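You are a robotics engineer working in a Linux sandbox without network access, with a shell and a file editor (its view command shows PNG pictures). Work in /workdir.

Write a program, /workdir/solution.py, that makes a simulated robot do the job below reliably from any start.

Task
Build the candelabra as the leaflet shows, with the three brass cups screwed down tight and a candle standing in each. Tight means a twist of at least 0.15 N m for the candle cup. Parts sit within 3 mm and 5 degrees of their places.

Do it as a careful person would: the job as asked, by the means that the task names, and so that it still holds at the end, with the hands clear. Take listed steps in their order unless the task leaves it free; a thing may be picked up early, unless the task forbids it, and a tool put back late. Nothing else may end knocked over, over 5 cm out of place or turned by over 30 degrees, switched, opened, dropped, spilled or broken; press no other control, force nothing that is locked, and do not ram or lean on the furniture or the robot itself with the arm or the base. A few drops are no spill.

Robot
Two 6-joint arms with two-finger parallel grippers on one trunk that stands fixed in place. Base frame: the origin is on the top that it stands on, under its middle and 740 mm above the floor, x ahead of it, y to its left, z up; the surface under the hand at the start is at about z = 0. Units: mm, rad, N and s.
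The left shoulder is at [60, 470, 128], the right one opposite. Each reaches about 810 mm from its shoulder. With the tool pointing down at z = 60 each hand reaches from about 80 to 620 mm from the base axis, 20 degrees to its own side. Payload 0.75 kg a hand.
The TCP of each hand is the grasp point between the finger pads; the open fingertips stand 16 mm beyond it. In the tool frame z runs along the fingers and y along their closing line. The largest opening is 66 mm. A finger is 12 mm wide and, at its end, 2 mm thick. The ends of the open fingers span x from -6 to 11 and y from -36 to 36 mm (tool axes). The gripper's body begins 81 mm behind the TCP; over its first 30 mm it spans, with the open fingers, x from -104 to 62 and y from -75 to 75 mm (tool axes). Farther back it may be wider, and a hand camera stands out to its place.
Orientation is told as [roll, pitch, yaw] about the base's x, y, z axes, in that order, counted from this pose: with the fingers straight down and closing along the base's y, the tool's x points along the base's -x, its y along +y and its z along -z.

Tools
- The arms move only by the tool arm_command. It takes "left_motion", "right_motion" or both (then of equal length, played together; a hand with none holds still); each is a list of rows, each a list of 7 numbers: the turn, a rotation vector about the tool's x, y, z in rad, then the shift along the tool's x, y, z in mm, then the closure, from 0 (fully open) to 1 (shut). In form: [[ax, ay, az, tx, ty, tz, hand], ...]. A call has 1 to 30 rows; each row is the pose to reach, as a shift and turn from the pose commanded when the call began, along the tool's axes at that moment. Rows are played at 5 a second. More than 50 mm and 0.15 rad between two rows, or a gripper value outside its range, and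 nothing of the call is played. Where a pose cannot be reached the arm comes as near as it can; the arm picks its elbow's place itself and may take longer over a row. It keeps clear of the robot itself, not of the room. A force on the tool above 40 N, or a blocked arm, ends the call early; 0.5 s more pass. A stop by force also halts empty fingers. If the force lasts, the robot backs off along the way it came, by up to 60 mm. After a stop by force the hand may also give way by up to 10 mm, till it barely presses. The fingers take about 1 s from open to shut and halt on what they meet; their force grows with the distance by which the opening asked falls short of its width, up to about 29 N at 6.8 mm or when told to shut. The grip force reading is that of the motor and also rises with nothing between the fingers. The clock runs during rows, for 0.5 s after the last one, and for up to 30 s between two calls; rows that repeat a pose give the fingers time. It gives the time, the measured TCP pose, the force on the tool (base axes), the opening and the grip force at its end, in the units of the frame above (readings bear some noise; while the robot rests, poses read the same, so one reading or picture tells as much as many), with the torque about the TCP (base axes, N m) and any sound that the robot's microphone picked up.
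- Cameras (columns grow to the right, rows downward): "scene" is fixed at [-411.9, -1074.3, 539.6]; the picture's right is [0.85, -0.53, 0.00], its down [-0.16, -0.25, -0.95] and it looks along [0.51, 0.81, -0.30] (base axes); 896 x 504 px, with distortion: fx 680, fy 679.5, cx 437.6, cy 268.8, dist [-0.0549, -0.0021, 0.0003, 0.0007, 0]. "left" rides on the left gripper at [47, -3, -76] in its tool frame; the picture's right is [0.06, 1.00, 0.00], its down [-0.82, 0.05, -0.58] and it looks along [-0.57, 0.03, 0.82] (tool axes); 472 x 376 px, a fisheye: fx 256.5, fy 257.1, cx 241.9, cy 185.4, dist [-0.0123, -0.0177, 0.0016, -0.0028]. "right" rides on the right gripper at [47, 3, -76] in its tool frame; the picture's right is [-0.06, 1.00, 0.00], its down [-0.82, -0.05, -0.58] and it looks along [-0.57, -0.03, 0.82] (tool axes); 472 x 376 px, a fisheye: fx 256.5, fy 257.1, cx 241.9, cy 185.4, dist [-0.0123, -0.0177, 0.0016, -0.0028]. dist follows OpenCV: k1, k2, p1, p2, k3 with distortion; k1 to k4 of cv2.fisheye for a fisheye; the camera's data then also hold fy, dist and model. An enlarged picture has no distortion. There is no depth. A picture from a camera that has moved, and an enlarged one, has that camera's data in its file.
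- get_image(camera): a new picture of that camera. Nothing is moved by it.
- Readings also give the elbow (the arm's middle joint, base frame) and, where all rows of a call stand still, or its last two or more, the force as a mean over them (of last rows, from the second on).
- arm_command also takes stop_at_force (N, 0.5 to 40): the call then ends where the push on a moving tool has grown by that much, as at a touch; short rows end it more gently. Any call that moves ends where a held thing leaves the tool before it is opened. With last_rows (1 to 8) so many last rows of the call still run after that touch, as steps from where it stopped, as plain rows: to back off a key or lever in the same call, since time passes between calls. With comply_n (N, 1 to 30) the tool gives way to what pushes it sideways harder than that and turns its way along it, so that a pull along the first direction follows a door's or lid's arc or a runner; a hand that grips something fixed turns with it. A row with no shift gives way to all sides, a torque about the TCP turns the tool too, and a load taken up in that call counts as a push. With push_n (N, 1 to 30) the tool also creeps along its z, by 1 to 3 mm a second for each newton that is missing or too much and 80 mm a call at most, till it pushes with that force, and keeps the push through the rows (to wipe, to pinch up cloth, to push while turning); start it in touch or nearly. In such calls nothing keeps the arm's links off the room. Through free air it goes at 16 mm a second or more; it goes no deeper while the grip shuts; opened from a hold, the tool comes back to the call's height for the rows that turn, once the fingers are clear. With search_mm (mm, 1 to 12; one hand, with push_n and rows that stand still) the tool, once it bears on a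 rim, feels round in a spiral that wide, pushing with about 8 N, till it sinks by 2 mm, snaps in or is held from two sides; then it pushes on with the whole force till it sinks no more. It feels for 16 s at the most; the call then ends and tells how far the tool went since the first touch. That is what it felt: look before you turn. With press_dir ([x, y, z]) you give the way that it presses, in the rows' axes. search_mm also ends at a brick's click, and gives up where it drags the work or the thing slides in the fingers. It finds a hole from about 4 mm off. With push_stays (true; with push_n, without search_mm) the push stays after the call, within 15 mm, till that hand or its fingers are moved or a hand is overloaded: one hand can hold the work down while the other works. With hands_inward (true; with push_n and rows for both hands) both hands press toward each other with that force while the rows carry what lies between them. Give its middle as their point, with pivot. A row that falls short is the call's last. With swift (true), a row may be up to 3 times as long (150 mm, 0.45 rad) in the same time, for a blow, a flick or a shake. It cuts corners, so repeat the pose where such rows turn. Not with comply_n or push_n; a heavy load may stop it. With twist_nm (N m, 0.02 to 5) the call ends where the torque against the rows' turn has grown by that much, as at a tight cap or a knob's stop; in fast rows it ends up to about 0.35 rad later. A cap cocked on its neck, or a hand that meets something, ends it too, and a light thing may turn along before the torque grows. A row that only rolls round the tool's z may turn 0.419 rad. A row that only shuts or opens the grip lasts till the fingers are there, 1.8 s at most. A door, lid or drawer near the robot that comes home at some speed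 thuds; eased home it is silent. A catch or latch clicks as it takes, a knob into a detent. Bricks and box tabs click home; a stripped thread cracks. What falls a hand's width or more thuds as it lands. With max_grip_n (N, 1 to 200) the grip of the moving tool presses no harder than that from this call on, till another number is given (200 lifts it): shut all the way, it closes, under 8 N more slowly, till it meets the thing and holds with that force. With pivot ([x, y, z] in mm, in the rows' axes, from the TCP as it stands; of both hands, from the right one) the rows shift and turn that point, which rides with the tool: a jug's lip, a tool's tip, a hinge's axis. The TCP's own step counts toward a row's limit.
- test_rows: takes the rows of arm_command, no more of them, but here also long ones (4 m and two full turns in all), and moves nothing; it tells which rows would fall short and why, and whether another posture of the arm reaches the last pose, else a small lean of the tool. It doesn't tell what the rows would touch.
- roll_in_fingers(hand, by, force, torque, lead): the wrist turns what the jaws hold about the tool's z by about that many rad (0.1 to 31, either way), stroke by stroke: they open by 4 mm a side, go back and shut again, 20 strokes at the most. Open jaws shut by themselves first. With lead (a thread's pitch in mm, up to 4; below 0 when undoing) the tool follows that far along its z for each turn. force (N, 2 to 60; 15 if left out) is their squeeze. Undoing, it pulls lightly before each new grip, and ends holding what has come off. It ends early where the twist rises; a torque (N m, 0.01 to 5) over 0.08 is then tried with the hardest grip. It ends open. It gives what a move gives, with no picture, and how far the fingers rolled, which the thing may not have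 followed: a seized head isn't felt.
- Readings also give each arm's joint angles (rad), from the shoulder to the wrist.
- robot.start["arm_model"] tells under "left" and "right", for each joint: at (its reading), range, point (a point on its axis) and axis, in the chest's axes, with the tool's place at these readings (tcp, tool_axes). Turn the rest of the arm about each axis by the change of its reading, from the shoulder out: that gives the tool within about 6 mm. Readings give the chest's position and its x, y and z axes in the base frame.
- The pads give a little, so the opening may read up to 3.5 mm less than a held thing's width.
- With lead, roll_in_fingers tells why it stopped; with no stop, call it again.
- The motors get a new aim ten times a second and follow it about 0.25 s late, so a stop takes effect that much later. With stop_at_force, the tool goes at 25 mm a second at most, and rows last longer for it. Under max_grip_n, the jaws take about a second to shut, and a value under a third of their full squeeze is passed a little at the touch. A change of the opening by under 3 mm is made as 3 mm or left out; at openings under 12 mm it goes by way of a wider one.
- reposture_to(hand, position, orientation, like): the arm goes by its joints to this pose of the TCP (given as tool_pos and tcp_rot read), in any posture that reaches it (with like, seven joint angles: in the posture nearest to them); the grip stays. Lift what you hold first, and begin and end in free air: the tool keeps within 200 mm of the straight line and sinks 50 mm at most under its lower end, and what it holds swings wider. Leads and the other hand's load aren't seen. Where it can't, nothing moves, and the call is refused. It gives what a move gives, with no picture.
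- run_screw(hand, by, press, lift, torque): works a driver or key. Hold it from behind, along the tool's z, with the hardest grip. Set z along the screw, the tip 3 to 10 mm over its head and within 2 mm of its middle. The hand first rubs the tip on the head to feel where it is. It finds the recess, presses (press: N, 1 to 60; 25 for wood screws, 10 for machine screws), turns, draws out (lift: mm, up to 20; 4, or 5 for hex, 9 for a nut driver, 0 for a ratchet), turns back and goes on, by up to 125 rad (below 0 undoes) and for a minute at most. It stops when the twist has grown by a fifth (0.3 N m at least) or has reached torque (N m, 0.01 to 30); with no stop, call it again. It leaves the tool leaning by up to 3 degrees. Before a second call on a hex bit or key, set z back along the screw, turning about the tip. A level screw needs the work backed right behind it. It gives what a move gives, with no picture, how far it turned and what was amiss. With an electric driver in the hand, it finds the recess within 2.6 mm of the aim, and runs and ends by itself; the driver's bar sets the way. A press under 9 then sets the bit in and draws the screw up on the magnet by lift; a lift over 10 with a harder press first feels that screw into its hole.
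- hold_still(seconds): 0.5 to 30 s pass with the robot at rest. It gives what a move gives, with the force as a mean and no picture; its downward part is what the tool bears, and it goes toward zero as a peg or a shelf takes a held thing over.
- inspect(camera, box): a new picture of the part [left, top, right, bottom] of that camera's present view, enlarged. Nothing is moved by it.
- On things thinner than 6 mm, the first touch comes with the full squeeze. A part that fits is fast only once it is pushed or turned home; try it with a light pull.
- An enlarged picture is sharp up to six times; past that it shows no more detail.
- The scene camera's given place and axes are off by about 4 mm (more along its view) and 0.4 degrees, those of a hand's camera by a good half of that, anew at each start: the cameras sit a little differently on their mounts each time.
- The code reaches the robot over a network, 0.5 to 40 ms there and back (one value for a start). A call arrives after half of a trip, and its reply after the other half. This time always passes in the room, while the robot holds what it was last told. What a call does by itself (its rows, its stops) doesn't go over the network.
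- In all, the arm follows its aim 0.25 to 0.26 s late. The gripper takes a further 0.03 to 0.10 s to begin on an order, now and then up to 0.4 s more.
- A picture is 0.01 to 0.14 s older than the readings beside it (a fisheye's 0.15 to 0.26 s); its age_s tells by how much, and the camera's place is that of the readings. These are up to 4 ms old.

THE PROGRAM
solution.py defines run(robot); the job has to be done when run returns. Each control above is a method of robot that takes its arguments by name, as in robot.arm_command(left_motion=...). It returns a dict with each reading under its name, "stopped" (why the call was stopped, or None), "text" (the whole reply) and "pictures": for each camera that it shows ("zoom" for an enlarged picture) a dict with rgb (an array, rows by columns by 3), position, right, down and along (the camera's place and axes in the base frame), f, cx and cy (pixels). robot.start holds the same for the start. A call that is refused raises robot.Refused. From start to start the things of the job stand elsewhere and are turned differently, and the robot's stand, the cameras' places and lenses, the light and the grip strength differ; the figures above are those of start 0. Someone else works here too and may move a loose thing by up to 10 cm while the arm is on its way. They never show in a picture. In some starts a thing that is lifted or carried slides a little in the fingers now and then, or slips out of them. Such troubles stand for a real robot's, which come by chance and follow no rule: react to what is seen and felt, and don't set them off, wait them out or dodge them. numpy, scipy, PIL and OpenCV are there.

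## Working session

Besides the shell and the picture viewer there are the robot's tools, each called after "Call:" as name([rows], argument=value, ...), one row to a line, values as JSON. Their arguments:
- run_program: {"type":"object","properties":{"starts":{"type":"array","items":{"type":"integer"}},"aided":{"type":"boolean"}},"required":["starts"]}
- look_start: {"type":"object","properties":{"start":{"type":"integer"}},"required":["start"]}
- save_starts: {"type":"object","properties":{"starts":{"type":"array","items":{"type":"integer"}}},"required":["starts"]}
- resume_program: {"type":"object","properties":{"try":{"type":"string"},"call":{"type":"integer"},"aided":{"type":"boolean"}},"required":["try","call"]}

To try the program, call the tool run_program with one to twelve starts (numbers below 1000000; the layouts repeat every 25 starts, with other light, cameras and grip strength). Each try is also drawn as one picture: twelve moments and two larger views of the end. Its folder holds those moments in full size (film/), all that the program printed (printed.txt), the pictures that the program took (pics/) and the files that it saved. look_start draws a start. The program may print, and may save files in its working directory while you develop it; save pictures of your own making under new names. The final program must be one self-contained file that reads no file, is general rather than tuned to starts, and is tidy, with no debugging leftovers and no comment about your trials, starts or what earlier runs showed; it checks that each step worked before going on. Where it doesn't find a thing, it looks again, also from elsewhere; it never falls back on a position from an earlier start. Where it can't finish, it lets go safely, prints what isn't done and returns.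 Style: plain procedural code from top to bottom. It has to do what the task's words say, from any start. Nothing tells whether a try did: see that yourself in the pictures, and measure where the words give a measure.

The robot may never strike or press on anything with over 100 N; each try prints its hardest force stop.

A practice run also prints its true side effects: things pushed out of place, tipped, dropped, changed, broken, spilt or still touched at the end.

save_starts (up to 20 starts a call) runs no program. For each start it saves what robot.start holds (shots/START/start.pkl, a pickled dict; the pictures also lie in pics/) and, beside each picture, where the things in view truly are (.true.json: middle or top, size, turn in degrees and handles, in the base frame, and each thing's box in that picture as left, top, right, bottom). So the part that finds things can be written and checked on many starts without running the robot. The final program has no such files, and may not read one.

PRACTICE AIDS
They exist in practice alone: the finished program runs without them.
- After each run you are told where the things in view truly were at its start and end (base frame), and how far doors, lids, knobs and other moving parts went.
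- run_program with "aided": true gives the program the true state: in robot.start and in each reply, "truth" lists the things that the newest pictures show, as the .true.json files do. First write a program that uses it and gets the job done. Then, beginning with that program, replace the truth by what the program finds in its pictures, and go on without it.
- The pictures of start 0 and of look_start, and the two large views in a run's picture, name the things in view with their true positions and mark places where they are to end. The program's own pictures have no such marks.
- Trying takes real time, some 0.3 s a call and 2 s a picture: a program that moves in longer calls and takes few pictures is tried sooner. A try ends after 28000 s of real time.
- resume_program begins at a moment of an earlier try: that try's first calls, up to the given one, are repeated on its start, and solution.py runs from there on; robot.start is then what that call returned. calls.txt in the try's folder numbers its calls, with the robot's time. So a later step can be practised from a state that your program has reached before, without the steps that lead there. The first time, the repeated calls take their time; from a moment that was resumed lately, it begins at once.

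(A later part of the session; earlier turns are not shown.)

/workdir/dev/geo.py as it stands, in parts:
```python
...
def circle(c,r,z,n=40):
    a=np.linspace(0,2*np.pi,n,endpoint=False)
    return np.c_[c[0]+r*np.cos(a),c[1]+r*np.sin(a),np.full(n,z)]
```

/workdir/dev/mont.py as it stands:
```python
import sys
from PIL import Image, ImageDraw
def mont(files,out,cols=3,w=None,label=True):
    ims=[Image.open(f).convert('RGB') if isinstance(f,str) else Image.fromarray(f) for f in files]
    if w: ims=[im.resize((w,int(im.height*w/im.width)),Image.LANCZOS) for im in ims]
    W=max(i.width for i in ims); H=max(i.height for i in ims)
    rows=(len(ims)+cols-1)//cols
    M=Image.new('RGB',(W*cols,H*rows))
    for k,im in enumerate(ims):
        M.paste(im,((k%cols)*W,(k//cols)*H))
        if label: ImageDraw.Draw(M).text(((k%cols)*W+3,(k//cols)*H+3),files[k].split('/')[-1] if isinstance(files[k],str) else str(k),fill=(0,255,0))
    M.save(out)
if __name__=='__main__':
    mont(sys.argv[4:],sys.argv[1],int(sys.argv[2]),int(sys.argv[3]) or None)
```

View /workdir/dev/an2_3.png

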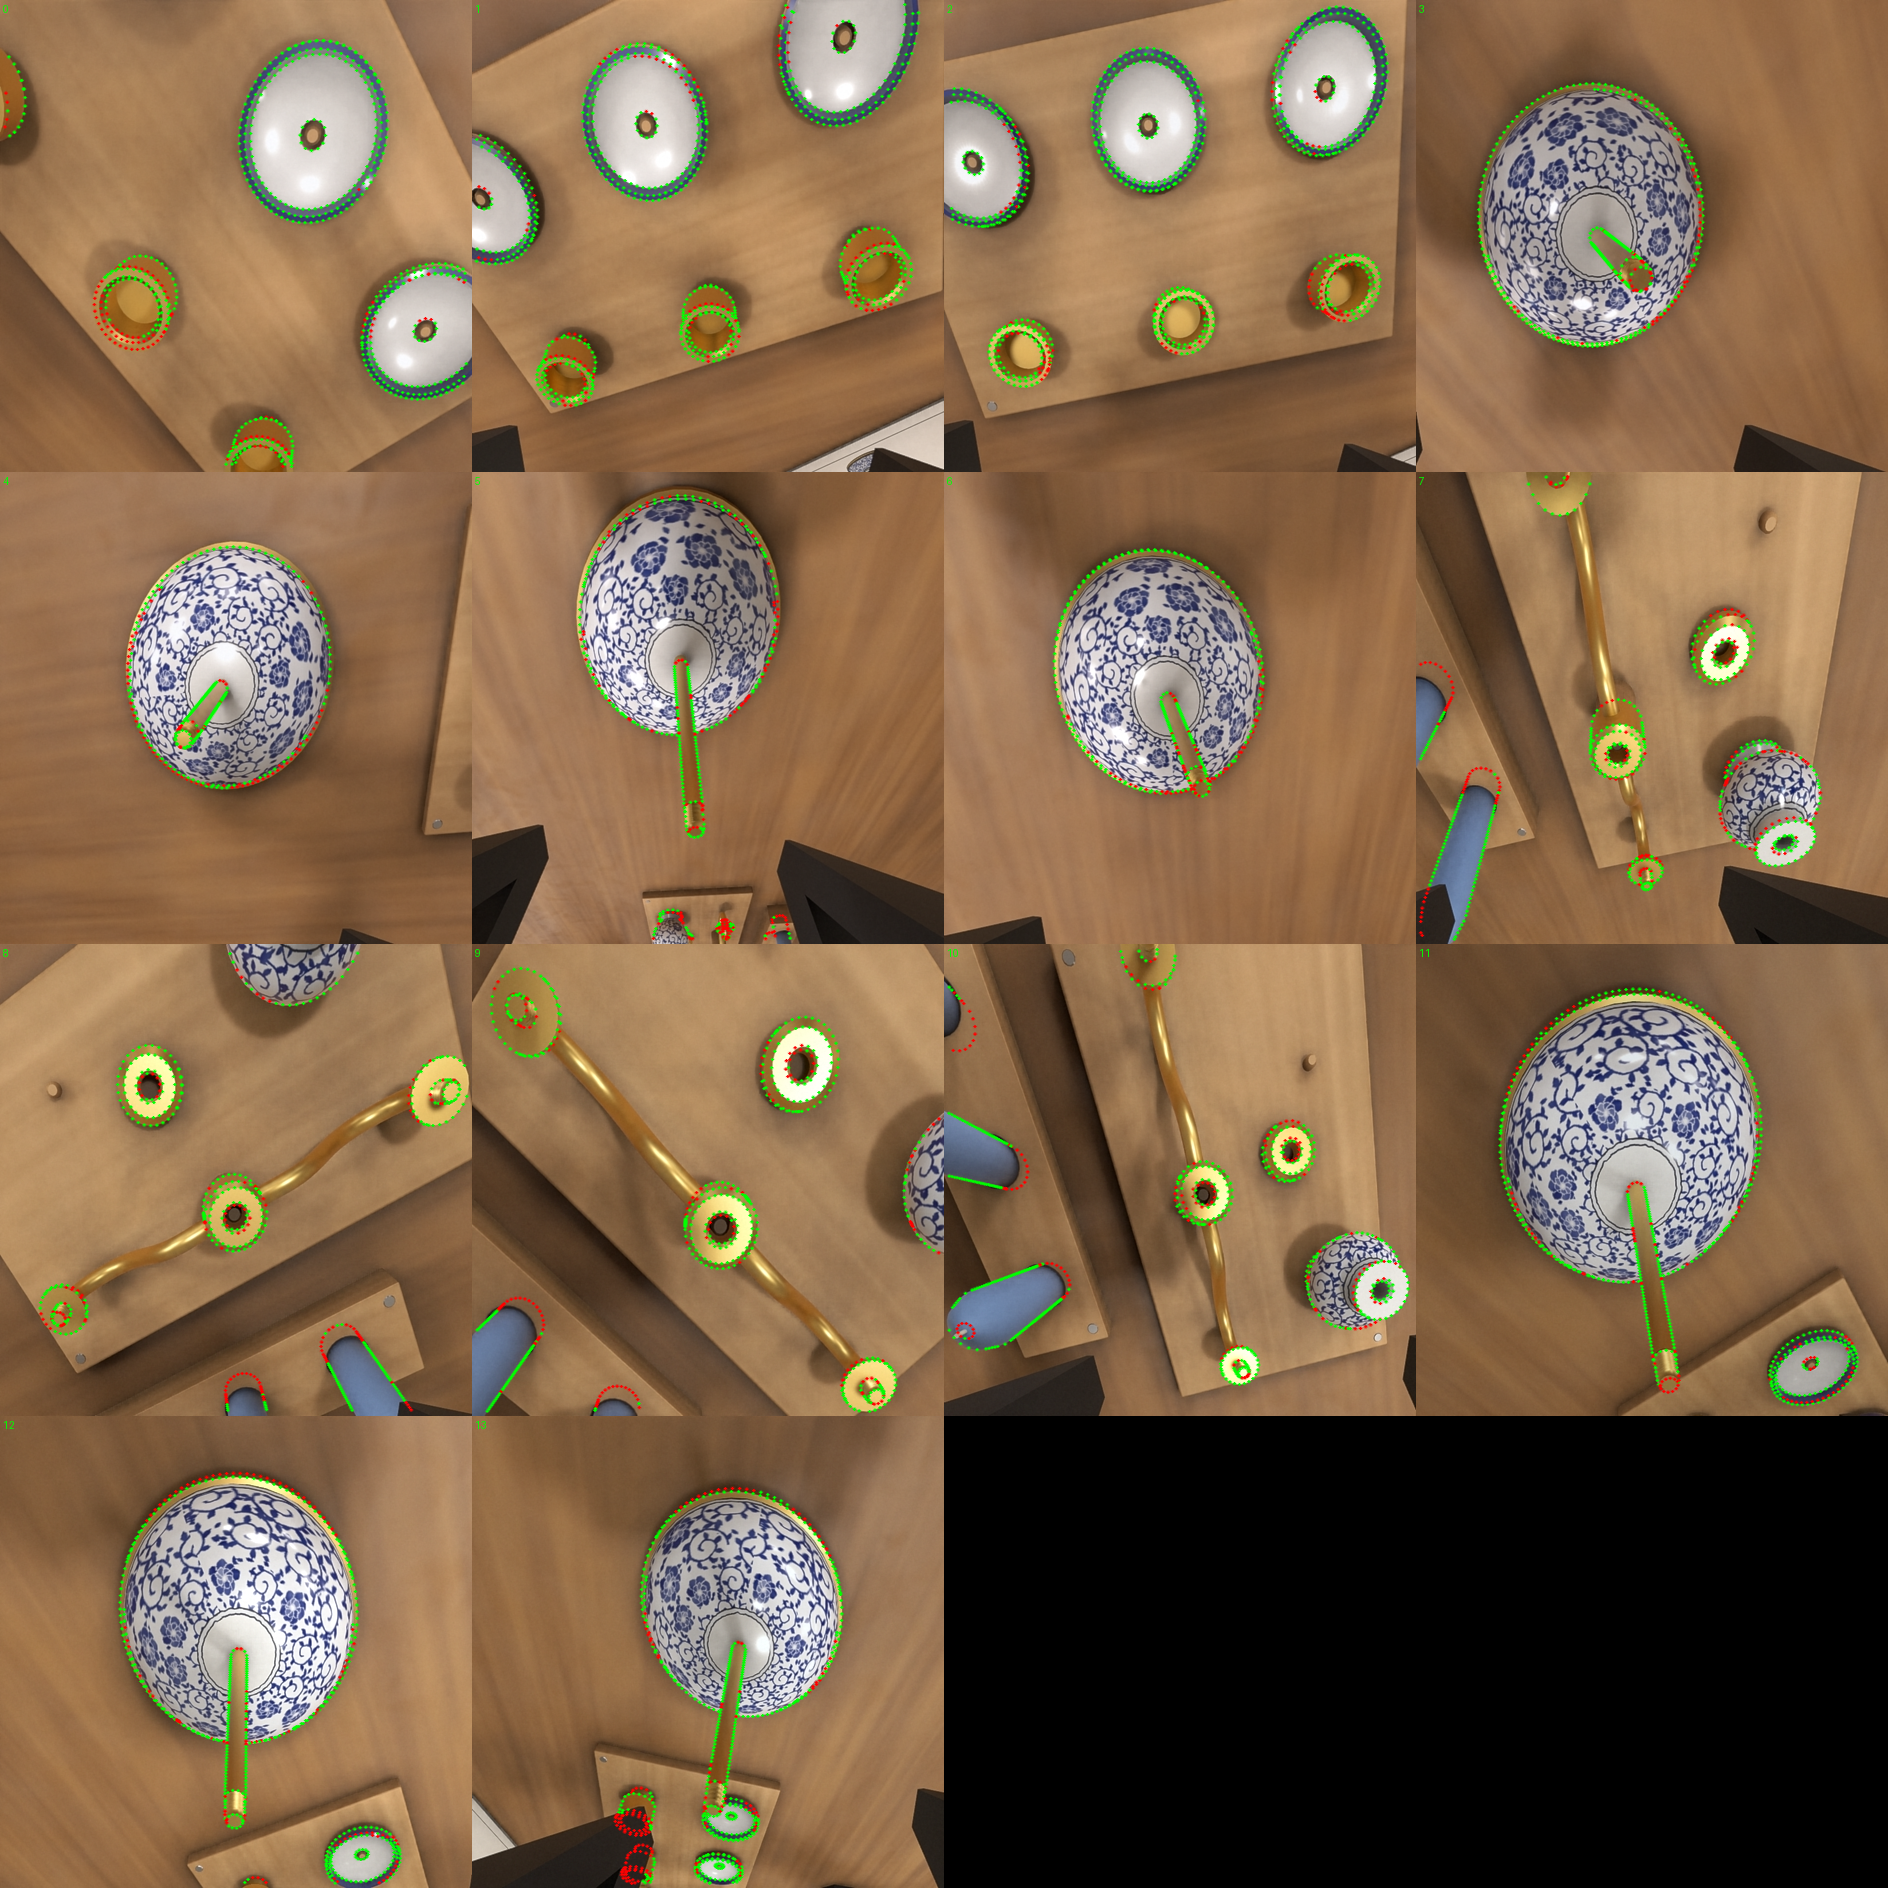

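```bash
cd /workdir; cat > /tmp/a.py <<'E'
import sys; sys.path.insert(0,'/workdir/dev')
import pickle; from mont import mont
L=pickle.load(open('runs/008_start3/log.pkl','rb'))
print([(i,e['h'],e['tag'],round(e['pic']['f'])) for i,e in enumerate(L['pics'])])
mont([e['pic']['rgb'] for e in L['pics']],'/tmp/m.png',6,260)
E
python3 /tmp/a.py; python3 dev/mont.py /tmp/m2.png 7 220 $(for i in 0 1 2 4 5 6 7 8 9 10 11 12 13 14 15 16 17 18 19 20 21; do echo shots/$i/pics/000_left.png; done)
```

```text
[(0, 'right', 'stem', 652), (1, 'right', 'stem', 1734), (2, 'right', 'stem', 1522), (3, 'right', 'stem', 676), (4, 'right', 'stem', 1711), (5, 'right', 'stem', 1529), (6, 'right', 'collar', 1708), (7, 'right', 'hub', 1583), (8, 'right', 'stud', 1761), (9, 'right', 'branch', 848), (10, 'right', 'candle', 632), (11, 'right', 'candle', 1761), (12, 'right', 'stud', 1516), (13, 'right', 'tip', 1761), (14, 'right', 'foot', 710), (15, 'left', 'pan', 921), (16, 'left', 'cup', 1761), (17, 'left', 'cup', 1540)]
```

View /tmp/m.png

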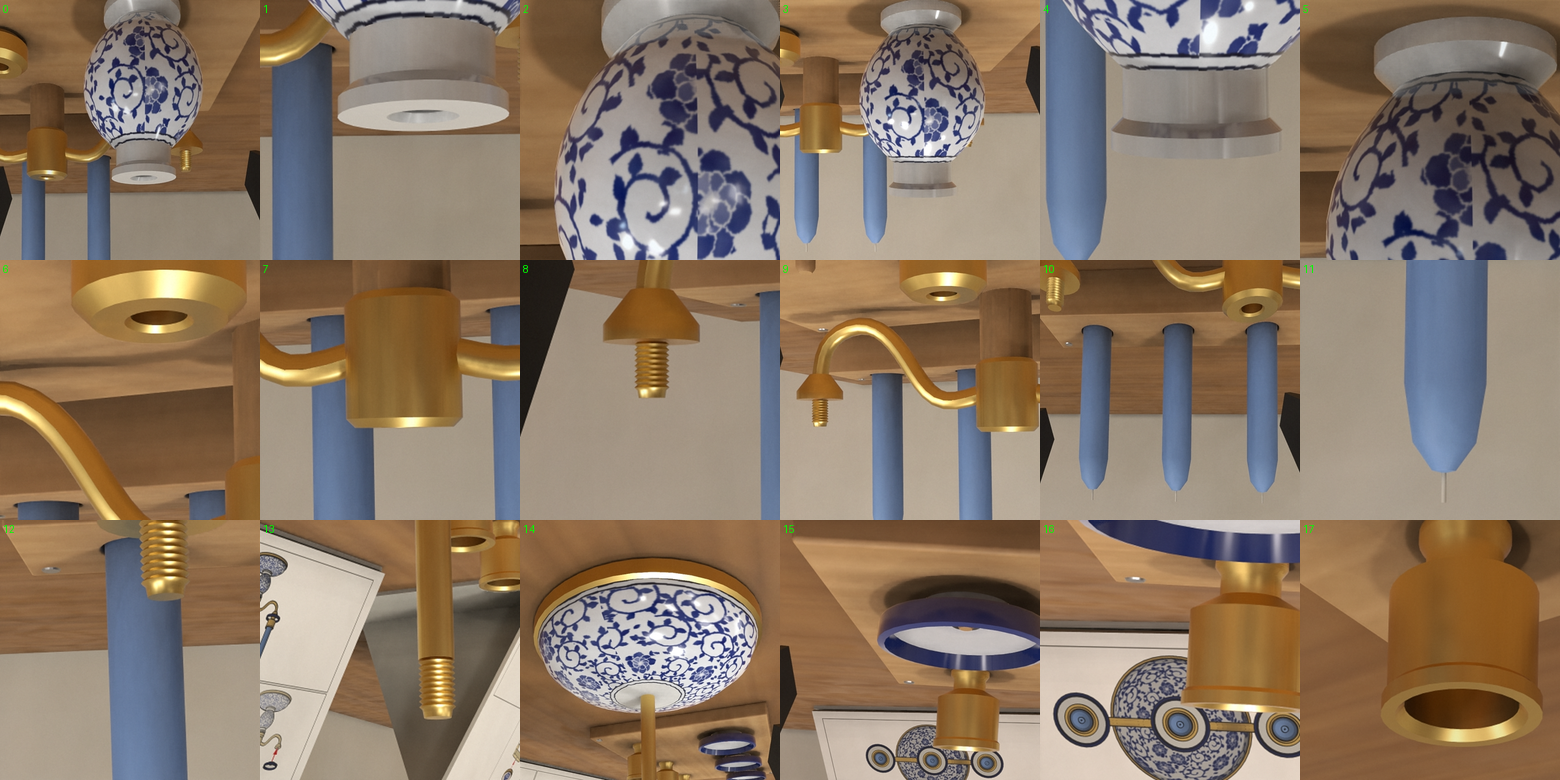

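View /tmp/m2.png

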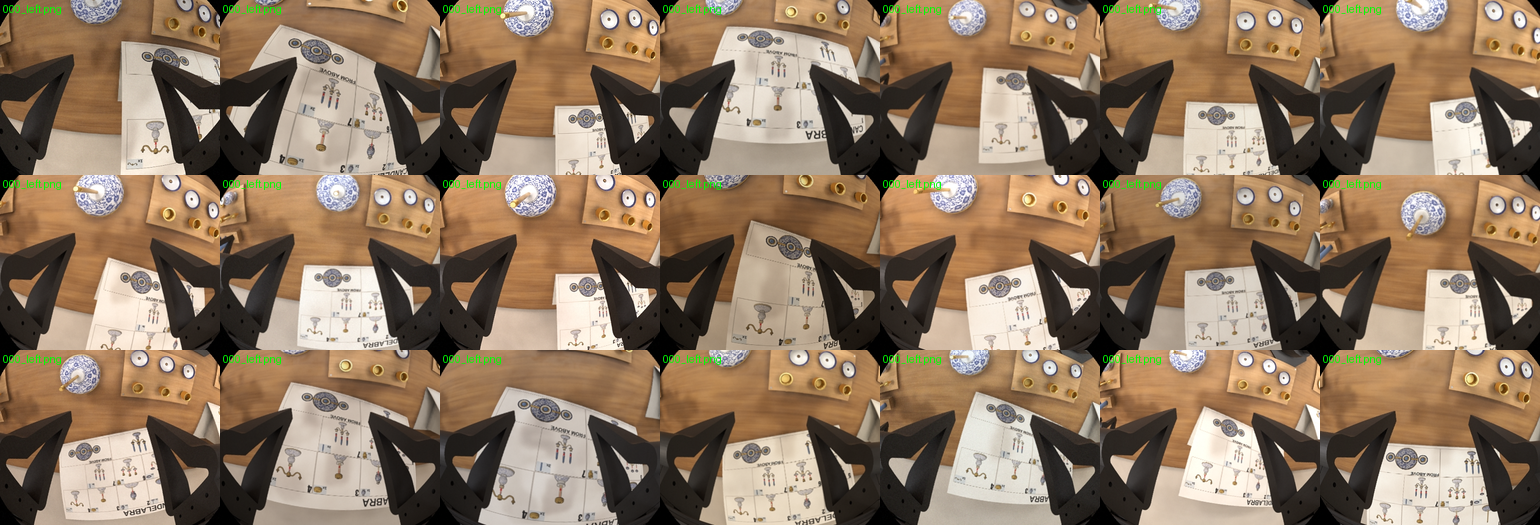

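```bash
cd /workdir; cat > /tmp/a.py <<'E'
import sys; sys.path.insert(0,'/workdir/dev')
import pickle,cv2; from mont import mont
L=pickle.load(open('runs/008_start3/log.pkl','rb'))
D=pickle.load(open('dev/an2_3.pkl','rb'))['data']
f=lambda a:cv2.resize(a[::-1,::-1],(760,760),interpolation=cv2.INTER_CUBIC)
mont([f(L['pics'][14]['pic']['rgb']),f(D[44]['pic']['rgb'])],'/tmp/m.png',2)
E
python3 /tmp/a.py
```

```text
(no output)
```

View /tmp/m.png

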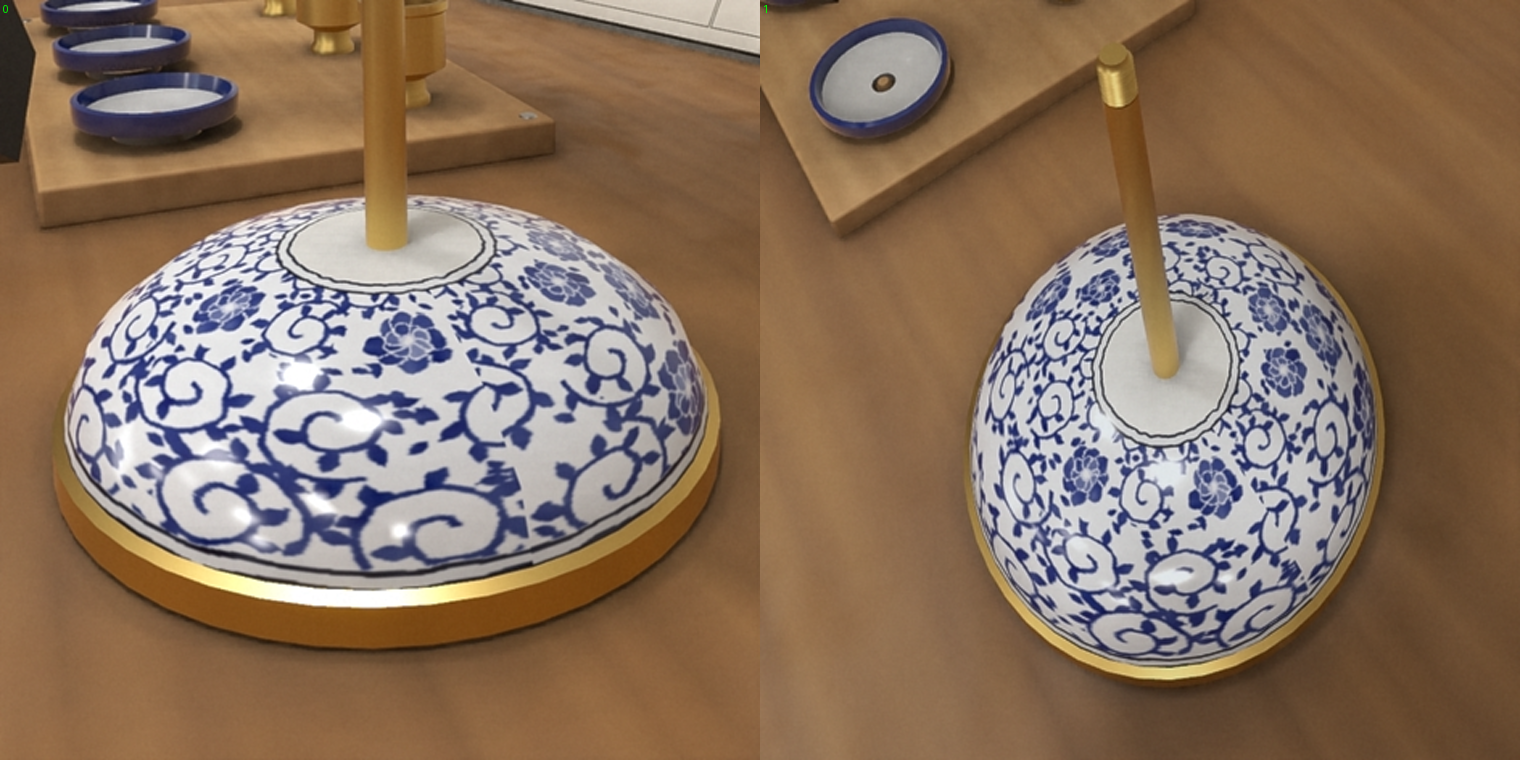

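```bash
cd /workdir; cat > /tmp/a.py <<'E'
import sys; sys.path.insert(0,'/workdir/dev')
import pickle,cv2,numpy as np
L=pickle.load(open('runs/008_start3/log.pkl','rb')); P=[e['pic'] for e in L['pics']]
print({k:v for k,v in P[1].items() if k!='rgb'})
for a,b in((0,1),(0,2),(3,4),(3,5),(10,11),(15,16)):
    A,B=P[a],P[b]; s=A['f']/B['f']
    M=np.array([[s,0,A['cx']-s*B['cx']],[0,s,A['cy']-s*B['cy']]])
    g=lambda p:cv2.cvtColor(p['rgb'],cv2.COLOR_RGB2GRAY).astype(np.float32)
    W=cv2.warpAffine(g(A),M,(472,472),flags=cv2.INTER_CUBIC|cv2.WARP_INVERSE_MAP,borderMode=cv2.BORDER_REPLICATE)
    m=cv2.warpAffine(np.ones((472,472),np.uint8),M,(472,472),flags=cv2.WARP_INVERSE_MAP)
    cc,T=cv2.findTransformECC(cv2.GaussianBlur(g(B),(0,0),2),W,np.eye(2,3,dtype=np.float32),cv2.MOTION_TRANSLATION,(3,100,1e-6),m,1)
    print(a,b,1/s,cc,T[:,2],'expected if centre is -0.5:',0.5*(1/s-1), np.abs(np.array(A['position'])-B['position']).max(),(W[m>0].mean()/g(B)[m>0].mean()))
for s in(3,15,22,10):
    D=pickle.load(open(f'dev/an2_{s}.pkl','rb'))['data']
    print(s,[np.median(D[i]['pic']['rgb'].reshape(-1,3),0).tolist() for i in(0,5,20,22,30,35,50,52)])
for s in range(0,25):
    st=pickle.load(open(f'shots/{s}/start.pkl','rb')); o=[]
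    for h in('left','right'):
        im=st['pictures'][h]['rgb'].astype(float); r=im[...,2]/(im[...,0]+1); w=(r>.25)&(r<.65)&(im[...,0]>50); m=np.median(im[w],0); d=np.median(im[250:300,130:140].reshape(-1,3),0)
        o.append(f'{m[0]:.0f} g{m[1]/m[0]:.2f} b{m[2]/m[0]:.2f} fing {d}')
    print(s,*o,sep=' | ')
E
python3 /tmp/a.py
```

```text
{'position': array([  81.9, -250.1,  107.1]), 'right': array([0.036 , 0.9982, 0.0486]), 'down': array([ 0.0578, -0.0507,  0.997 ]), 'along': array([ 0.9977, -0.0331, -0.0596]), 'f': 1733.9, 'cx': 185.7, 'cy': 444.2, 'age_s': 0.234}
0 1 2.6613967766692253 0.8535930347504423 [ -1.5415397 -42.751003 ] expected if centre is -0.5: 0.8306983883346126 0.30000000000001137 0.93290526
0 2 2.335379892555641 0.9675675261439766 [ -2.5545244 -43.805176 ] expected if centre is -0.5: 0.6676899462778205 0.4000000000000057 0.96343505
3 4 2.532040846529525 0.47933990043685637 [-0.97589064 -9.591491  ] expected if centre is -0.5: 0.7660204232647625 0.19999999999999574 1.1261681
3 5 2.263134527157022 0.94728092027974 [  1.1684123 -48.791584 ] expected if centre is -0.5: 0.631567263578511 0.29999999999999716 1.2373255
10 11 2.788281868566904 0.9830024290879555 [-2.056791   4.1827474] expected if centre is -0.5: 0.8941409342834521 0.20000000000001705 0.9874322
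15 16 1.9126656528351076 0.8393117866257683 [ -0.82976705 -16.05308   ] expected if centre is -0.5: 0.4563328264175538 0.20000000000000284 0.9559199
3 [[161.0, 122.0, 85.0], [165.0, 126.0, 90.0], [151.0, 109.0, 73.0], [141.0, 102.0, 70.0], [163.0, 125.0, 85.0], [137.0, 105.0, 72.0], [156.0, 116.0, 78.0], [145.0, 107.0, 72.0]]
15 [[162.0, 120.0, 82.0], [155.0, 114.0, 80.0], [136.0, 94.0, 61.0], [130.0, 90.0, 59.0], [143.0, 108.0, 74.0], [137.0, 104.0, 71.0], [145.0, 103.0, 67.0], [126.0, 91.0, 60.0]]
22 [[160.0, 113.0, 74.0], [141.0, 99.0, 66.0], [141.0, 95.0, 60.0], [144.0, 98.0, 64.0], [156.0, 115.0, 77.0], [157.0, 117.0, 79.0], [163.0, 117.0, 77.0], [163.0, 117.0, 76.0]]
10 [[171.0, 127.0, 88.0], [165.0, 123.0, 87.0], [146.0, 102.0, 68.0], [150.0, 106.0, 72.0], [152.0, 110.0, 72.0], [134.0, 93.0, 57.0], [153.0, 107.0, 69.0], [146.0, 102.0, 66.0]]
0 | 142 g0.73 b0.47 fing [157. 113.  72.] | 174 g0.72 b0.45 fing [164. 118.  76.]
1 | 153 g0.74 b0.51 fing [199. 184. 169.] | 178 g0.72 b0.48 fing [156. 112.  73.]
2 | 168 g0.72 b0.46 fing [160. 114.  72.] | 167 g0.71 b0.46 fing [195.  174.5 159. ]
3 | 171 g0.73 b0.48 fing [203. 183. 163.] | 176 g0.74 b0.48 fing [95.5 75.  54. ]
4 | 162 g0.75 b0.51 fing [219. 208. 194.] | 151 g0.71 b0.43 fing [150.  116.5  88.5]
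5 | 169 g0.72 b0.47 fing [191. 172. 150.] | 162 g0.72 b0.45 fing [161.5 118.5  83.5]
6 | 168 g0.74 b0.48 fing [156. 112.  69.] | 164 g0.73 b0.46 fing [155. 112.  70.]
7 | 173 g0.74 b0.48 fing [166. 121.  77.] | 190 g0.71 b0.46 fing [58. 45. 38.]
8 | 173 g0.71 b0.46 fing [168.  118.   73.5] | 149 g0.70 b0.44 fing [39. 31. 25.]
9 | 175 g0.74 b0.49 fing [198. 183. 168.] | 176 g0.74 b0.49 fing [66. 52. 42.]
10 | 180 g0.71 b0.46 fing [176. 123.  78.] | 161 g0.68 b0.42 fing [189.5 164.  142. ]
11 | 137 g0.69 b0.42 fing [136.5 119.5  99. ] | 156 g0.71 b0.45 fing [148.  103.   63.5]
12 | 185 g0.71 b0.45 fing [169.  117.5  73. ] | 184 g0.65 b0.39 fing [89.5 56.5 35. ]
13 | 152 g0.74 b0.47 fing [143. 103.  65.] | 186 g0.73 b0.47 fing [174. 124.  80.]
14 | 171 g0.72 b0.46 fing [167. 118.  73.] | 166 g0.71 b0.45 fing [153. 106.  66.]
15 | 167 g0.71 b0.46 fing [237. 221. 206.] | 157 g0.73 b0.47 fing [44. 39. 34.]
16 | 155 g0.73 b0.50 fing [193. 178. 165.] | 161 g0.71 b0.44 fing [150. 105.  64.]
17 | 155 g0.75 b0.53 fing [154.  147.  146.5] | 188 g0.71 b0.46 fing [169. 117.  76.]
18 | 162 g0.72 b0.46 fing [217.5 198.5 175. ] | 154 g0.76 b0.49 fing [146. 109.  69.]
19 | 166 g0.77 b0.51 fing [188. 177. 163.] | 163 g0.72 b0.46 fing [45. 40. 34.]
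20 | 189 g0.74 b0.50 fing [223. 202. 181.] | 169 g0.73 b0.46 fing [139. 110.  75.]
21 | 171 g0.74 b0.49 fing [246. 239. 226.] | 164 g0.68 b0.43 fing [137.5  94.   59. ]
22 | 159 g0.68 b0.42 fing [166. 140. 123.] | 206 g0.71 b0.46 fing [196. 137.  87.]
23 | 210 g0.75 b0.50 fing [194.  139.5  88. ] | 184 g0.73 b0.46 fing [57. 44. 36.]
24 | 164 g0.75 b0.51 fing [170.5 159.  146. ] | 157 g0.71 b0.44 fing [145. 101.  61.]
```

```bash
cd /workdir; cat > dev/p1.py <<'E'
import time

import cv2
import numpy as np
from scipy.spatial.transform import Rotation

UP = np.array([0.0, 0.0, 1.0])

# ---------------------------------------------------------------- the kit's shapes

# Sections of the turned parts in mm. A row: radius, height, the line seen at that corner, the outline
# of the side that follows (0 none, 1 any contrast, 2 china on a warmer ground) and that side's colour.
BRASS, WHITE, BLUE, CHINA = 1, 2, 3, 4
SECTIONS = {
#SECTIONS
    'foot': [(0, 0, 0, 0, 0), (62, 0, 1, 1, 1), (62, 6, 1, 1, 1), (60, 8, 2, 2, 4), (58.5, 13, 0, 2, 4), (55, 18.5, 0, 2, 4), (49, 24.5, 0, 2, 4), (40, 29.5, 0, 2, 4), (30, 33, 0, 2, 4), (18, 35, 0, 0, 2), (4, 35, 0, 0, 0), (0, 35, 0, 0, 0)],
    'rod': [(0, 35, 0, 0, 0), (4, 35, 1, 1, 1), (4, 152.5, 1, 1, 1), (3.7, 152.6, 0, 1, 1), (3.7, 163.5, 0, 1, 1), (3.3, 164, 0, 1, 1), (3.05, 166, 1, 0, 1), (0, 166, 0, 0, 0)],
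    'stem': [(4.6, 1.5, 0, 0, 0), (6, 0, 0, 0, 0), (17, 0, 1, 1, 2), (17, 4, 1, 1, 2), (13, 8, 0, 2, 4), (17, 13, 0, 2, 4), (21, 20, 0, 2, 4), (24.5, 28, 0, 2, 4), (26, 37, 0, 2, 4), (24.6, 46, 0, 2, 4), (21, 53, 0, 2, 4), (16.5, 58.7, 0, 2, 4), (12, 63, 0, 1, 2), (12, 70, 0, 1, 2), (14, 72, 1, 1, 2), (14, 75, 1, 0, 2), (6, 75, 1, 0, 0), (4.6, 73.5, 1, 0, 0)],
    'collar': [(4.6, 1.2, 0, 0, 0), (5.8, 0, 0, 0, 0), (11, 0, 1, 1, 1), (14, 3, 1, 1, 1), (14, 11, 1, 1, 1), (11, 14, 1, 0, 1), (5.8, 14, 1, 0, 0), (4.6, 12.8, 1, 0, 0)],
    'hub': [(4.6, 1.2, 0, 0, 0), (5.8, 0, 0, 0, 0), (11, 0, 1, 1, 1), (13, 2, 1, 1, 1), (13, 28, 1, 1, 1), (11, 30, 1, 0, 1), (5.8, 30, 1, 0, 0), (4.6, 28.8, 1, 0, 0)],
    'stud': [(0, -12, 0, 0, 0), (5, -12, 1, 1, 1), (11, -3.8, 1, 1, 1), (11, 0, 1, 0, 1), (3.7, 0, 1, 1, 1), (3.7, 10.5, 0, 1, 1), (3.3, 11, 0, 1, 1), (3.05, 13, 1, 0, 1), (0, 13, 0, 0, 0)],
    'pan': [(4.6, 0, 0, 0, 0), (13, 0, 1, 1, 0), (14, 2, 0, 1, 0), (24, 5, 0, 1, 3), (26, 7, 1, 1, 3), (26, 13, 1, 0, 3), (23.5, 13, 1, 0, 3), (22.5, 8, 1, 0, 2), (13, 5, 0, 0, 2), (4.6, 4, 1, 0, 0)],
    'cup': [(3.4, 9, 0, 0, 0), (3.4, 0, 0, 0, 0), (9, 0, 1, 1, 1), (9, 2.5, 0, 1, 1), (7.5, 5, 0, 1, 1), (7.5, 9, 0, 1, 1), (14, 12.7, 1, 1, 1), (14, 32, 0, 1, 1), (15, 33, 1, 1, 1), (15, 36, 1, 0, 1), (12.3, 36, 1, 0, 1), (10.9, 34, 1, 0, 1), (10.9, 15, 1, 0, 1), (0, 15, 0, 0, 0), (0, 9, 0, 0, 0)],
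    'candle': [(0, 0, 0, 0, 0), (9.5, 0, 1, 1, 3), (10.5, 1.5, 0, 1, 3), (10.5, 118, 0, 1, 3), (8.2, 132, 0, 1, 3), (2.5, 140, 1, 0, 3), (0, 140, 0, 0, 0)],
#END
}


def turn(vector):
    return Rotation.from_rotvec(vector).as_matrix()


def turn_of(matrix):
    return Rotation.from_matrix(matrix).as_rotvec()


def unit(v):
    return v / np.maximum(np.linalg.norm(v, axis=-1, keepdims=True), 1e-9)


def skew(v):
    return np.array([[0, -v[2], v[1]], [v[2], 0, -v[0]], [-v[1], v[0], 0]])


def make_shape(section):
    """A section with its sides' directions, and its solid as a mask of 8 cells a mm."""
    rows = np.array(section, float)
    low = rows[:, 1].min() - 1
    mask = np.zeros((int((rows[:, 1].max() + 2 - low) * 8), int((rows[:, 0].max() + 2) * 8)), np.uint8)
    cv2.fillPoly(mask, [np.int32(np.round((rows[:, :2] - [0, low]) * 128))], 1, shift=4)
    mask = cv2.erode(mask, np.ones((5, 5), np.uint8), borderType=cv2.BORDER_REPLICATE)
    side = np.roll(rows[:, :2], -1, 0) - rows[:, :2]
    return dict(rows=rows, side=side, normal=unit(side[:, ::-1] * [1, -1]), mask=mask > 0, low=low,
                middle=UP * (rows[:, 1].max() + rows[:, 1].min()) / 2,
                radius=np.hypot(rows[:, 0].max(), np.ptp(rows[:, 1]) / 2))


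SHAPES = {name: make_shape(section) for name, section in SECTIONS.items()}


def hidden(shape, points, eye):
    """Which points the shape hides from the eye (all in the shape's frame)."""
    ray = unit(eye - points)
    near = ((shape['middle'] - points) * ray).sum(1)
    half = shape['radius'] ** 2 - ((shape['middle'] - points) ** 2).sum(1) + near ** 2
    result = np.zeros(len(points), bool)
    k = np.flatnonzero((half > 0) & (near > -shape['radius']))
    first = np.maximum(near[k] - np.sqrt(half[k]), 0.3)
    last = np.clip(near[k] + np.sqrt(half[k]), first, np.linalg.norm(eye - points[k], axis=1))
    steps = first[:, None] + (last - first)[:, None] * np.linspace(0, 1, int(min(90, 3 * shape['radius'])))
    x, y, z = (points[k, i, None] + ray[k, i, None] * steps for i in range(3))
    mask = shape['mask']
    column = np.minimum((np.hypot(x, y) * 8 + 0.5).astype(int), mask.shape[1] - 1)
    row = np.clip(((z - shape['low']) * 8 + 0.5).astype(int), 0, mask.shape[0] - 1)
    result[k] = mask[row, column].any(1)
    return result


def outline(shape, eye, step):
    """Samples of a shape as the eye sees it. A row: point, tangent, outward normal, kind (1, 2: an edge; below 0: a colour)."""
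    rows, side, normal = shape['rows'], shape['side'], shape['normal']
    far, bearing = np.hypot(eye[0], eye[1]), np.arctan2(eye[1], eye[0])
    found = []

    def add(i, part, angle, along_side, kind, outward):
        part, angle = np.broadcast_arrays(part, angle)
        c, s, one = np.cos(angle), np.sin(angle), np.ones(len(angle))
        r, z = (rows[i, :2] + side[i] * part[:, None]).T
        tangent = [side[i, 0] * c, side[i, 0] * s, side[i, 1] * one] if along_side else [-s, c, 0 * one]
        found.append(np.c_[r * c, r * s, z, *tangent, outward[0] * c, outward[0] * s, outward[1] * one, kind * one, i * one, part])

    def facing(i, angle):
        return normal[i, 0] * (far * np.cos(angle - bearing) - rows[i, 0]) + normal[i, 1] * (eye[2] - rows[i, 1]) > 0

    for i, (r, z, line, edge, colour) in enumerate(rows):
        length = np.hypot(*side[i])
        if r > 0:
            count = int(max(12, 2 * np.pi * r / step))
            angle = bearing + (np.arange(count) + 0.5) * 2 * np.pi / count
            before, after = facing(i - 1, angle), facing(i, angle)
            kind = line or edge or rows[i - 1, 3]
            convex = normal[i - 1] @ side[i] < 0
            if kind:
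                add(i, 0.0, angle[((before != after) & convex) | (before & after & (line > 0))], False, kind, normal[i - 1] + normal[i])
        if edge and abs(normal[i, 0]) > 1e-3 and length > 0.4 * step:
            cosine = (r - normal[i, 1] * (eye[2] - z) / normal[i, 0]) / max(far, 1e-6)
            count = max(1, round(length / step))
            for sign in (1, -1) if abs(cosine) < 1 else ():
                add(i, (np.arange(count) + 0.5) / count, bearing + sign * np.arccos(cosine), True, edge, normal[i])
        count = int(length * np.pi * (2 * r + side[i, 0]) / (3 * step) ** 2) if colour else 0
        if count:
            part, angle = (np.arange(count) + 0.5) / count, np.arange(count) * 2.4
            front = facing(i, angle)
            add(i, part[front], angle[front], False, -colour, normal[i])
    return np.vstack(found)


# ---------------------------------------------------------------- pictures

def pixels(picture, points):
    return points[..., :2] / np.maximum(points[..., 2:], 1.0) * picture['f'] + [picture['cx'], picture['cy']]


def prepare(picture):
    """Adds an evenly lit copy in which a change of material counts for more than a shadow."""
    rgb = cv2.GaussianBlur(picture['rgb'].astype(np.float32), (0, 0), 0.8)
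    rgb *= 115 / np.clip(np.percentile(rgb[::4, ::4, 1], 60), 70, 170)
    picture['even'] = rgb
    picture['plain'] = rgb @ np.array([[0.3, 0.5, 0.1], [-0.8, 0, 1.45], [-0.8, 1.1, 0]], np.float32).T
    return picture


def find_edges(picture, at, normal, kind, reach):
    """For each sample, how far along its normal the likeliest edge lies and how clear that edge is."""
    offsets = np.arange(-np.ceil(reach) - 2, np.ceil(reach) + 3)
    tangent = normal[:, ::-1] * [-1, 1]
    strips = [cv2.remap(picture['plain'], ((at + side * tangent)[:, None] + normal[:, None] * offsets[:, None]).astype(np.float32),
                        None, cv2.INTER_LINEAR, borderMode=cv2.BORDER_REPLICATE) for side in (-1.5, 0, 1.5)]
    mean = sum(strips) / 3
    across, along = (mean[:, :-2] - mean[:, 2:]) / 2, (strips[2] - strips[0])[:, 2:-2] / 3
    china = (kind == 2)[:, None]
    slope = np.where(china, np.maximum(across[..., 1] - 2, 0), np.linalg.norm(across, axis=2))
    askew = np.where(china, np.abs(along[..., 1]) / 2, np.linalg.norm(along, axis=2))
    middle = slope[:, 1:-1]
    peak = (middle >= slope[:, :-2]) & (middle > slope[:, 2:])
    offset = offsets[2:-2] + peak * 0.5 * (slope[:, :-2] - slope[:, 2:]) / np.minimum(slope[:, :-2] - 2 * middle + slope[:, 2:], -1e-6)
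    clear = peak * np.clip((middle - 1) / 4, 0, 1) * np.clip(1.3 - 2 * askew / np.maximum(middle, 1e-3), 0, 1)
    best = (clear * (1 + 0.15 * np.log1p(middle)) * np.exp(-0.5 * (offset / (0.6 * reach)) ** 2)).argmax(1)
    each = np.arange(len(at))
    return offset[each, best], clear[each, best]
E
cat > dev/prof.py <<'E'
"bundle fit of sections on the calibration views"
import sys,pickle,re; sys.path.insert(0,'/workdir/dev')
import p1; from p1 import *; from mont import mont
np.set_printoptions(precision=2,suppress=True,linewidth=200)
import os
def samples(pic,objs,k):
    name,t,R=objs[k]; sh=SHAPES[name]; m=t+R@sh['middle']
    if m[2]<-sh['radius']: return None
    if np.abs(pixels(pic,m)-236).max()>236+1.5*sh['radius']*pic['f']/max(m[2],20) or np.linalg.norm(m)>430: return None
    S=outline(sh,-R.T@t,max(.5,5*np.linalg.norm(m)/pic['f']))
    if name=='candle': S=S[S[:,2]>30]
    Q=S[:,:3]@R.T+t; uv=pixels(pic,Q); ok=(Q[:,2]>15)&(uv>4).all(1)&(uv<467).all(1); S,Q,uv=S[ok],Q[ok],uv[ok]
    for n2,t2,R2 in objs:
        ok=~hidden(SHAPES[n2],(Q-t2)@R2,-R2.T@t2); S,Q,uv=S[ok],Q[ok],uv[ok]
    if len(S)<5: return None
    d=unit(pixels(pic,Q+.01*unit(S[:,3:6])@R.T)-uv); n=d[:,::-1]*[-1,1]
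    n*=np.sign(((pixels(pic,Q+.01*S[:,6:9]@R.T)-uv)*n).sum(1)+1e-12)[:,None]
    return S,Q,uv,n
def draw(pic,objs,scale=1):
    im=cv2.resize(pic['rgb'],None,fx=scale,fy=scale,interpolation=cv2.INTER_CUBIC)
    for k in range(len(objs)):
        s=samples(pic,objs,k)
        if s is None: continue
        S,Q,uv,n=s; e=S[:,9]>0
        if not e.any(): continue
        o,q=find_edges(pic,uv[e],n[e],S[e,9],3)
        for u,a,b in zip(uv[e],o,q): cv2.circle(im,tuple(np.int32(((u+.5)*scale-.5)*16)),12,(0,255,0) if abs(a)<1 and b>.2 else (255,0,0),-1,cv2.LINE_AA,4)
    return im
def load():
    if os.path.exists('dev/prof.pkl'): return pickle.load(open('dev/prof.pkl','rb'))
    V=[];O={}
    for s in(3,15,22,10):
        for d in pickle.load(open(f'dev/an2_{s}.pkl','rb'))['data']:
            if d['ql']<.45: continue
            d['s']=s; d['keys']=[]
            for n,p in d['W']:
                off=np.zeros(3); kind=n
                if n=='rod': kind='foot'
                if n=='hub': hub=p
                if n=='stud': kind='hub'; off=p-hub
                key=(s,kind,*np.round(p-off)[:2]); O.setdefault(key,np.zeros(3)); d['keys'].append(key)
            V.append(d)
    return V,O,{k:np.array(v,float) for k,v in SECTIONS.items()}
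def objs_of(d,O):
    out=[]
    for (n,p),key in zip(d['W'],d['keys']):
        o=O[key]; out.append((n,d['R'].T@(p+[o[0],o[1],0]-d['c']),d['R'].T))
    return out
FIX={'foot':[(1,0),(1,1),(2,0)],'rod':[(1,0),(2,0),(6,1)],'stem':[(2,1),(15,1),(16,1)],'collar':[(2,1),(5,1),(6,1),(3,0),(4,0)],'hub':[(2,1),(3,0),(4,0)],'pan':[(1,1),(5,0),(4,0),(5,1)],'cup':[(2,1),(9,1),(10,1),(9,0),(8,0)],'candle':[(2,0),(3,0),(5,1)],'stud':[]}
def step(V,O,sec,reach,free,stats=None):
    for k in sec: SHAPES[k]=make_shape(sec[k])
    idx={};n=0
    for k in sec: idx[k]=n; n+=2*len(sec[k])
    for k in O: idx[k]=n; n+=2
    A=np.zeros((n,n)); b=np.zeros(n); keep=[]; tot=[]
    for d in V:
        pic=prepare(dict(d['pic'])); objs=objs_of(d,O); Js=[];os_=[];qs=[]
        for k,(name,t,R) in enumerate(objs):
            s=samples(pic,objs,k)
            if s is None: continue
            S,Q,uv,nr=s; e=S[:,9]>0; S,Q,uv,nr=S[e],Q[e],uv[e],nr[e]
            if len(S)<3: continue
            o,q=find_edges(pic,uv,nr,S[:,9],reach); Jq=pic['f']/Q[:,2:]*np.c_[nr,-(nr*Q[:,:2]).sum(1)/Q[:,2]]
            J=np.zeros((len(S),6+n)); J[:,:3]=Jq; J[:,3:6]=np.cross(Q,Jq); Jw=Jq@R
            J[:,6+idx[d['keys'][k]]:8+idx[d['keys'][k]]]=Jw[:,:2]
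            i=S[:,10].astype(int); f=S[:,11]; rad=(unit(S[:,:2])*Jw[:,:2]).sum(1); r=np.arange(len(S))
            for ii,ff in((i,1-f),((i+1)%len(sec[name]),f)): J[r,6+idx[name]+2*ii]+=rad*ff; J[r,7+idx[name]+2*ii]+=Jw[:,2]*ff
            Js.append(J);os_.append(o);qs.append(q)
            if stats is not None:
                for ii,ff,oo,qq in zip(i,f,o,q): stats.setdefault((name,ii,ff>0),[]).append((abs(oo)<1)*(qq>.2))
        J=np.vstack(Js);o=np.concatenate(os_);q=np.concatenate(qs); x=np.zeros(6); sg=reach*.25; P=np.diag([.05]*3+[1000.]*3)
        for it in range(4):
            w=q/(1+((o-J[:,:6]@x)/sg)**2)**2/sg**2*.1; x=np.linalg.solve(J[:,:6].T@(J[:,:6]*w[:,None])+P,J[:,:6].T@(w*o))
        H=J.T@(J*w[:,None]); g=J.T@(w*o); Hi=np.linalg.inv(H[:6,:6]+P); d['ql']=np.mean((abs(o-J[:,:6]@x)<1)*(q>.2)); d['I']=H[:6,:6]; tot.append(d['ql'])
        if d['ql']>.5: A+=H[6:,6:]-H[6:,:6]@Hi@H[:6,6:]; b+=g[6:]-H[6:,:6]@Hi@g[:6]
        keep.append((Hi@g[:6],Hi@H[:6,6:]))
    pr=np.zeros(n); cur=np.zeros(n)
    for k in sec:
        p=np.full((len(sec[k]),2),3. if free else 1e6); p[sec[k][:,0]==0]=1e6
        for i,j in FIX[k]: p[i,j]=1e6
        pr[idx[k]:idx[k]+p.size]=p.ravel()
    for k in O: pr[idx[k]:idx[k]+2]=1/.3**2; cur[idx[k]:idx[k]+2]=O[k][:2]
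    y=np.linalg.solve(A+np.diag(pr),b-pr*cur)
    for k in sec: sec[k][:,:2]+=y[idx[k]:idx[k]+2*len(sec[k])].reshape(-1,2)
    for k in O: O[k][:2]+=y[idx[k]:idx[k]+2]
    for d,(a,B) in zip(V,keep):
        x=a-B@y; R=d['R']@turn(x[3:]).T; d['c']=d['c']-R@x[:3]; d['R']=R
    print(reach,free,'quality',np.percentile(tot,[5,25,50,75]),flush=True)
if __name__=='__main__':
    V,O,sec=load()
    if 'reset' in sys.argv: sec={k:np.array(v,float) for k,v in SECTIONS.items()}
    for reach,free in eval(sys.argv[1]): st={}; step(V,O,sec,reach,free,st)
    pickle.dump((V,O,sec),open('dev/prof.pkl','wb'))
    for k in sec:
        f=lambda key: f'{np.mean(st[key]):.2f}'[1:] if len(st.get(key,[]))>20 else '-'
        print(k,' '.join(f"({r[0]:.1f},{r[1]:.1f})[{f((k,i,False))} {f((k,i,True))}]" for i,r in enumerate(sec[k])))
E
time python3 dev/prof.py "[(6,0),(5,0),(4,1),(4,1),(3,1),(3,1),(3,1),(2,1),(2,1),(2,1)]"
```

```text
6 0 quality [0.63 0.69 0.75 0.82]
5 0 quality [0.65 0.71 0.76 0.83]
4 1 quality [0.65 0.71 0.77 0.83]
4 1 quality [0.68 0.79 0.82 0.85]
3 1 quality [0.69 0.8  0.83 0.85]
3 1 quality [0.69 0.8  0.84 0.86]
3 1 quality [0.69 0.8  0.84 0.86]
2 1 quality [0.68 0.79 0.84 0.86]
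2 1 quality [0.68 0.79 0.84 0.86]
2 1 quality [0.69 0.8  0.84 0.85]
foot (0.0,0.0)[- -] (62.0,0.0)[.67 .93] (62.0,5.8)[.75 -] (59.8,7.1)[.86 .89] (57.8,13.5)[.83 .88] (56.0,17.4)[.93 .00] (48.5,23.4)[.95 -] (39.8,29.2)[- -] (30.0,33.0)[- -] (18.0,35.0)[- -] (4.0,35.0)[- -] (0.0,35.0)[- -]
rod (0.0,35.0)[- -] (4.0,34.5)[- .96] (4.0,152.8)[.57 -] (4.0,152.6)[- .87] (4.0,162.8)[.84 .59] (3.4,164.2)[- .69] (3.0,166.0)[.47 -] (0.0,166.0)[- -]
stem (4.6,1.5)[- -] (6.0,0.0)[- -] (17.0,-0.0)[.78 .50] (17.4,4.6)[.82 -] (13.0,8.0)[- -] (16.5,13.3)[.09 .25] (20.5,20.2)[- .38] (25.3,29.1)[.77 .86] (26.1,35.8)[.78 .93] (24.6,45.2)[.91 .97] (21.0,52.8)[.62 -] (16.5,58.7)[- -] (12.0,63.0)[- -] (12.0,70.0)[- -] (13.5,72.8)[.43 .92] (14.1,75.0)[.98 -] (5.8,75.0)[.53 -] (4.5,73.3)[.00 -]
collar (4.6,1.2)[- -] (5.8,0.0)[- -] (11.0,0.0)[- -] (14.0,3.3)[.91 .00] (14.0,10.8)[.91 -] (11.0,14.0)[.96 -] (5.4,14.0)[.86 -] (4.8,11.9)[.53 -]
hub (4.6,1.2)[- -] (5.8,0.0)[- -] (11.0,0.0)[- -] (13.0,2.1)[.83 .73] (13.0,27.8)[.84 -] (11.0,30.1)[.93 -] (5.4,30.2)[.74 -] (4.7,28.2)[.74 -]
stud (0.0,-12.0)[- -] (5.1,-12.1)[.04 .77] (10.9,-4.0)[.69 .97] (11.0,-0.0)[.92 -] (4.0,0.6)[.55 .55] (3.9,11.5)[.62 -] (3.0,11.0)[- .60] (2.8,13.1)[.86 -] (0.0,13.0)[- -]
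pan (4.6,0.0)[- -] (13.0,0.0)[- -] (14.0,2.0)[- -] (24.2,5.5)[.77 .72] (26.0,7.6)[.49 .98] (26.0,13.0)[.96 -] (23.9,13.4)[.88 -] (22.5,8.5)[.82 -] (13.0,5.0)[- -] (4.4,5.5)[.99 -]
cup (3.4,9.0)[- -] (3.4,0.0)[- -] (8.8,0.0)[.70 .26] (8.7,2.5)[- -] (7.5,5.0)[- -] (7.5,9.0)[- -] (14.3,12.4)[.94 .80] (14.8,31.9)[- .36] (15.0,35.3)[.76 -] (15.0,36.0)[.48 -] (12.7,36.0)[.89 -] (11.0,34.2)[.83 -] (11.0,15.0)[.77 -] (0.0,15.0)[- -] (0.0,9.0)[- -]
candle (0.0,0.0)[- -] (9.5,0.0)[- -] (10.5,1.5)[- .98] (10.5,117.5)[- .71] (8.1,132.3)[.92 -] (3.0,140.0)[.39 -] (0.0,140.0)[- -]
real	1m4.627s
user	2m4.983s
sys	0m1.246s
```

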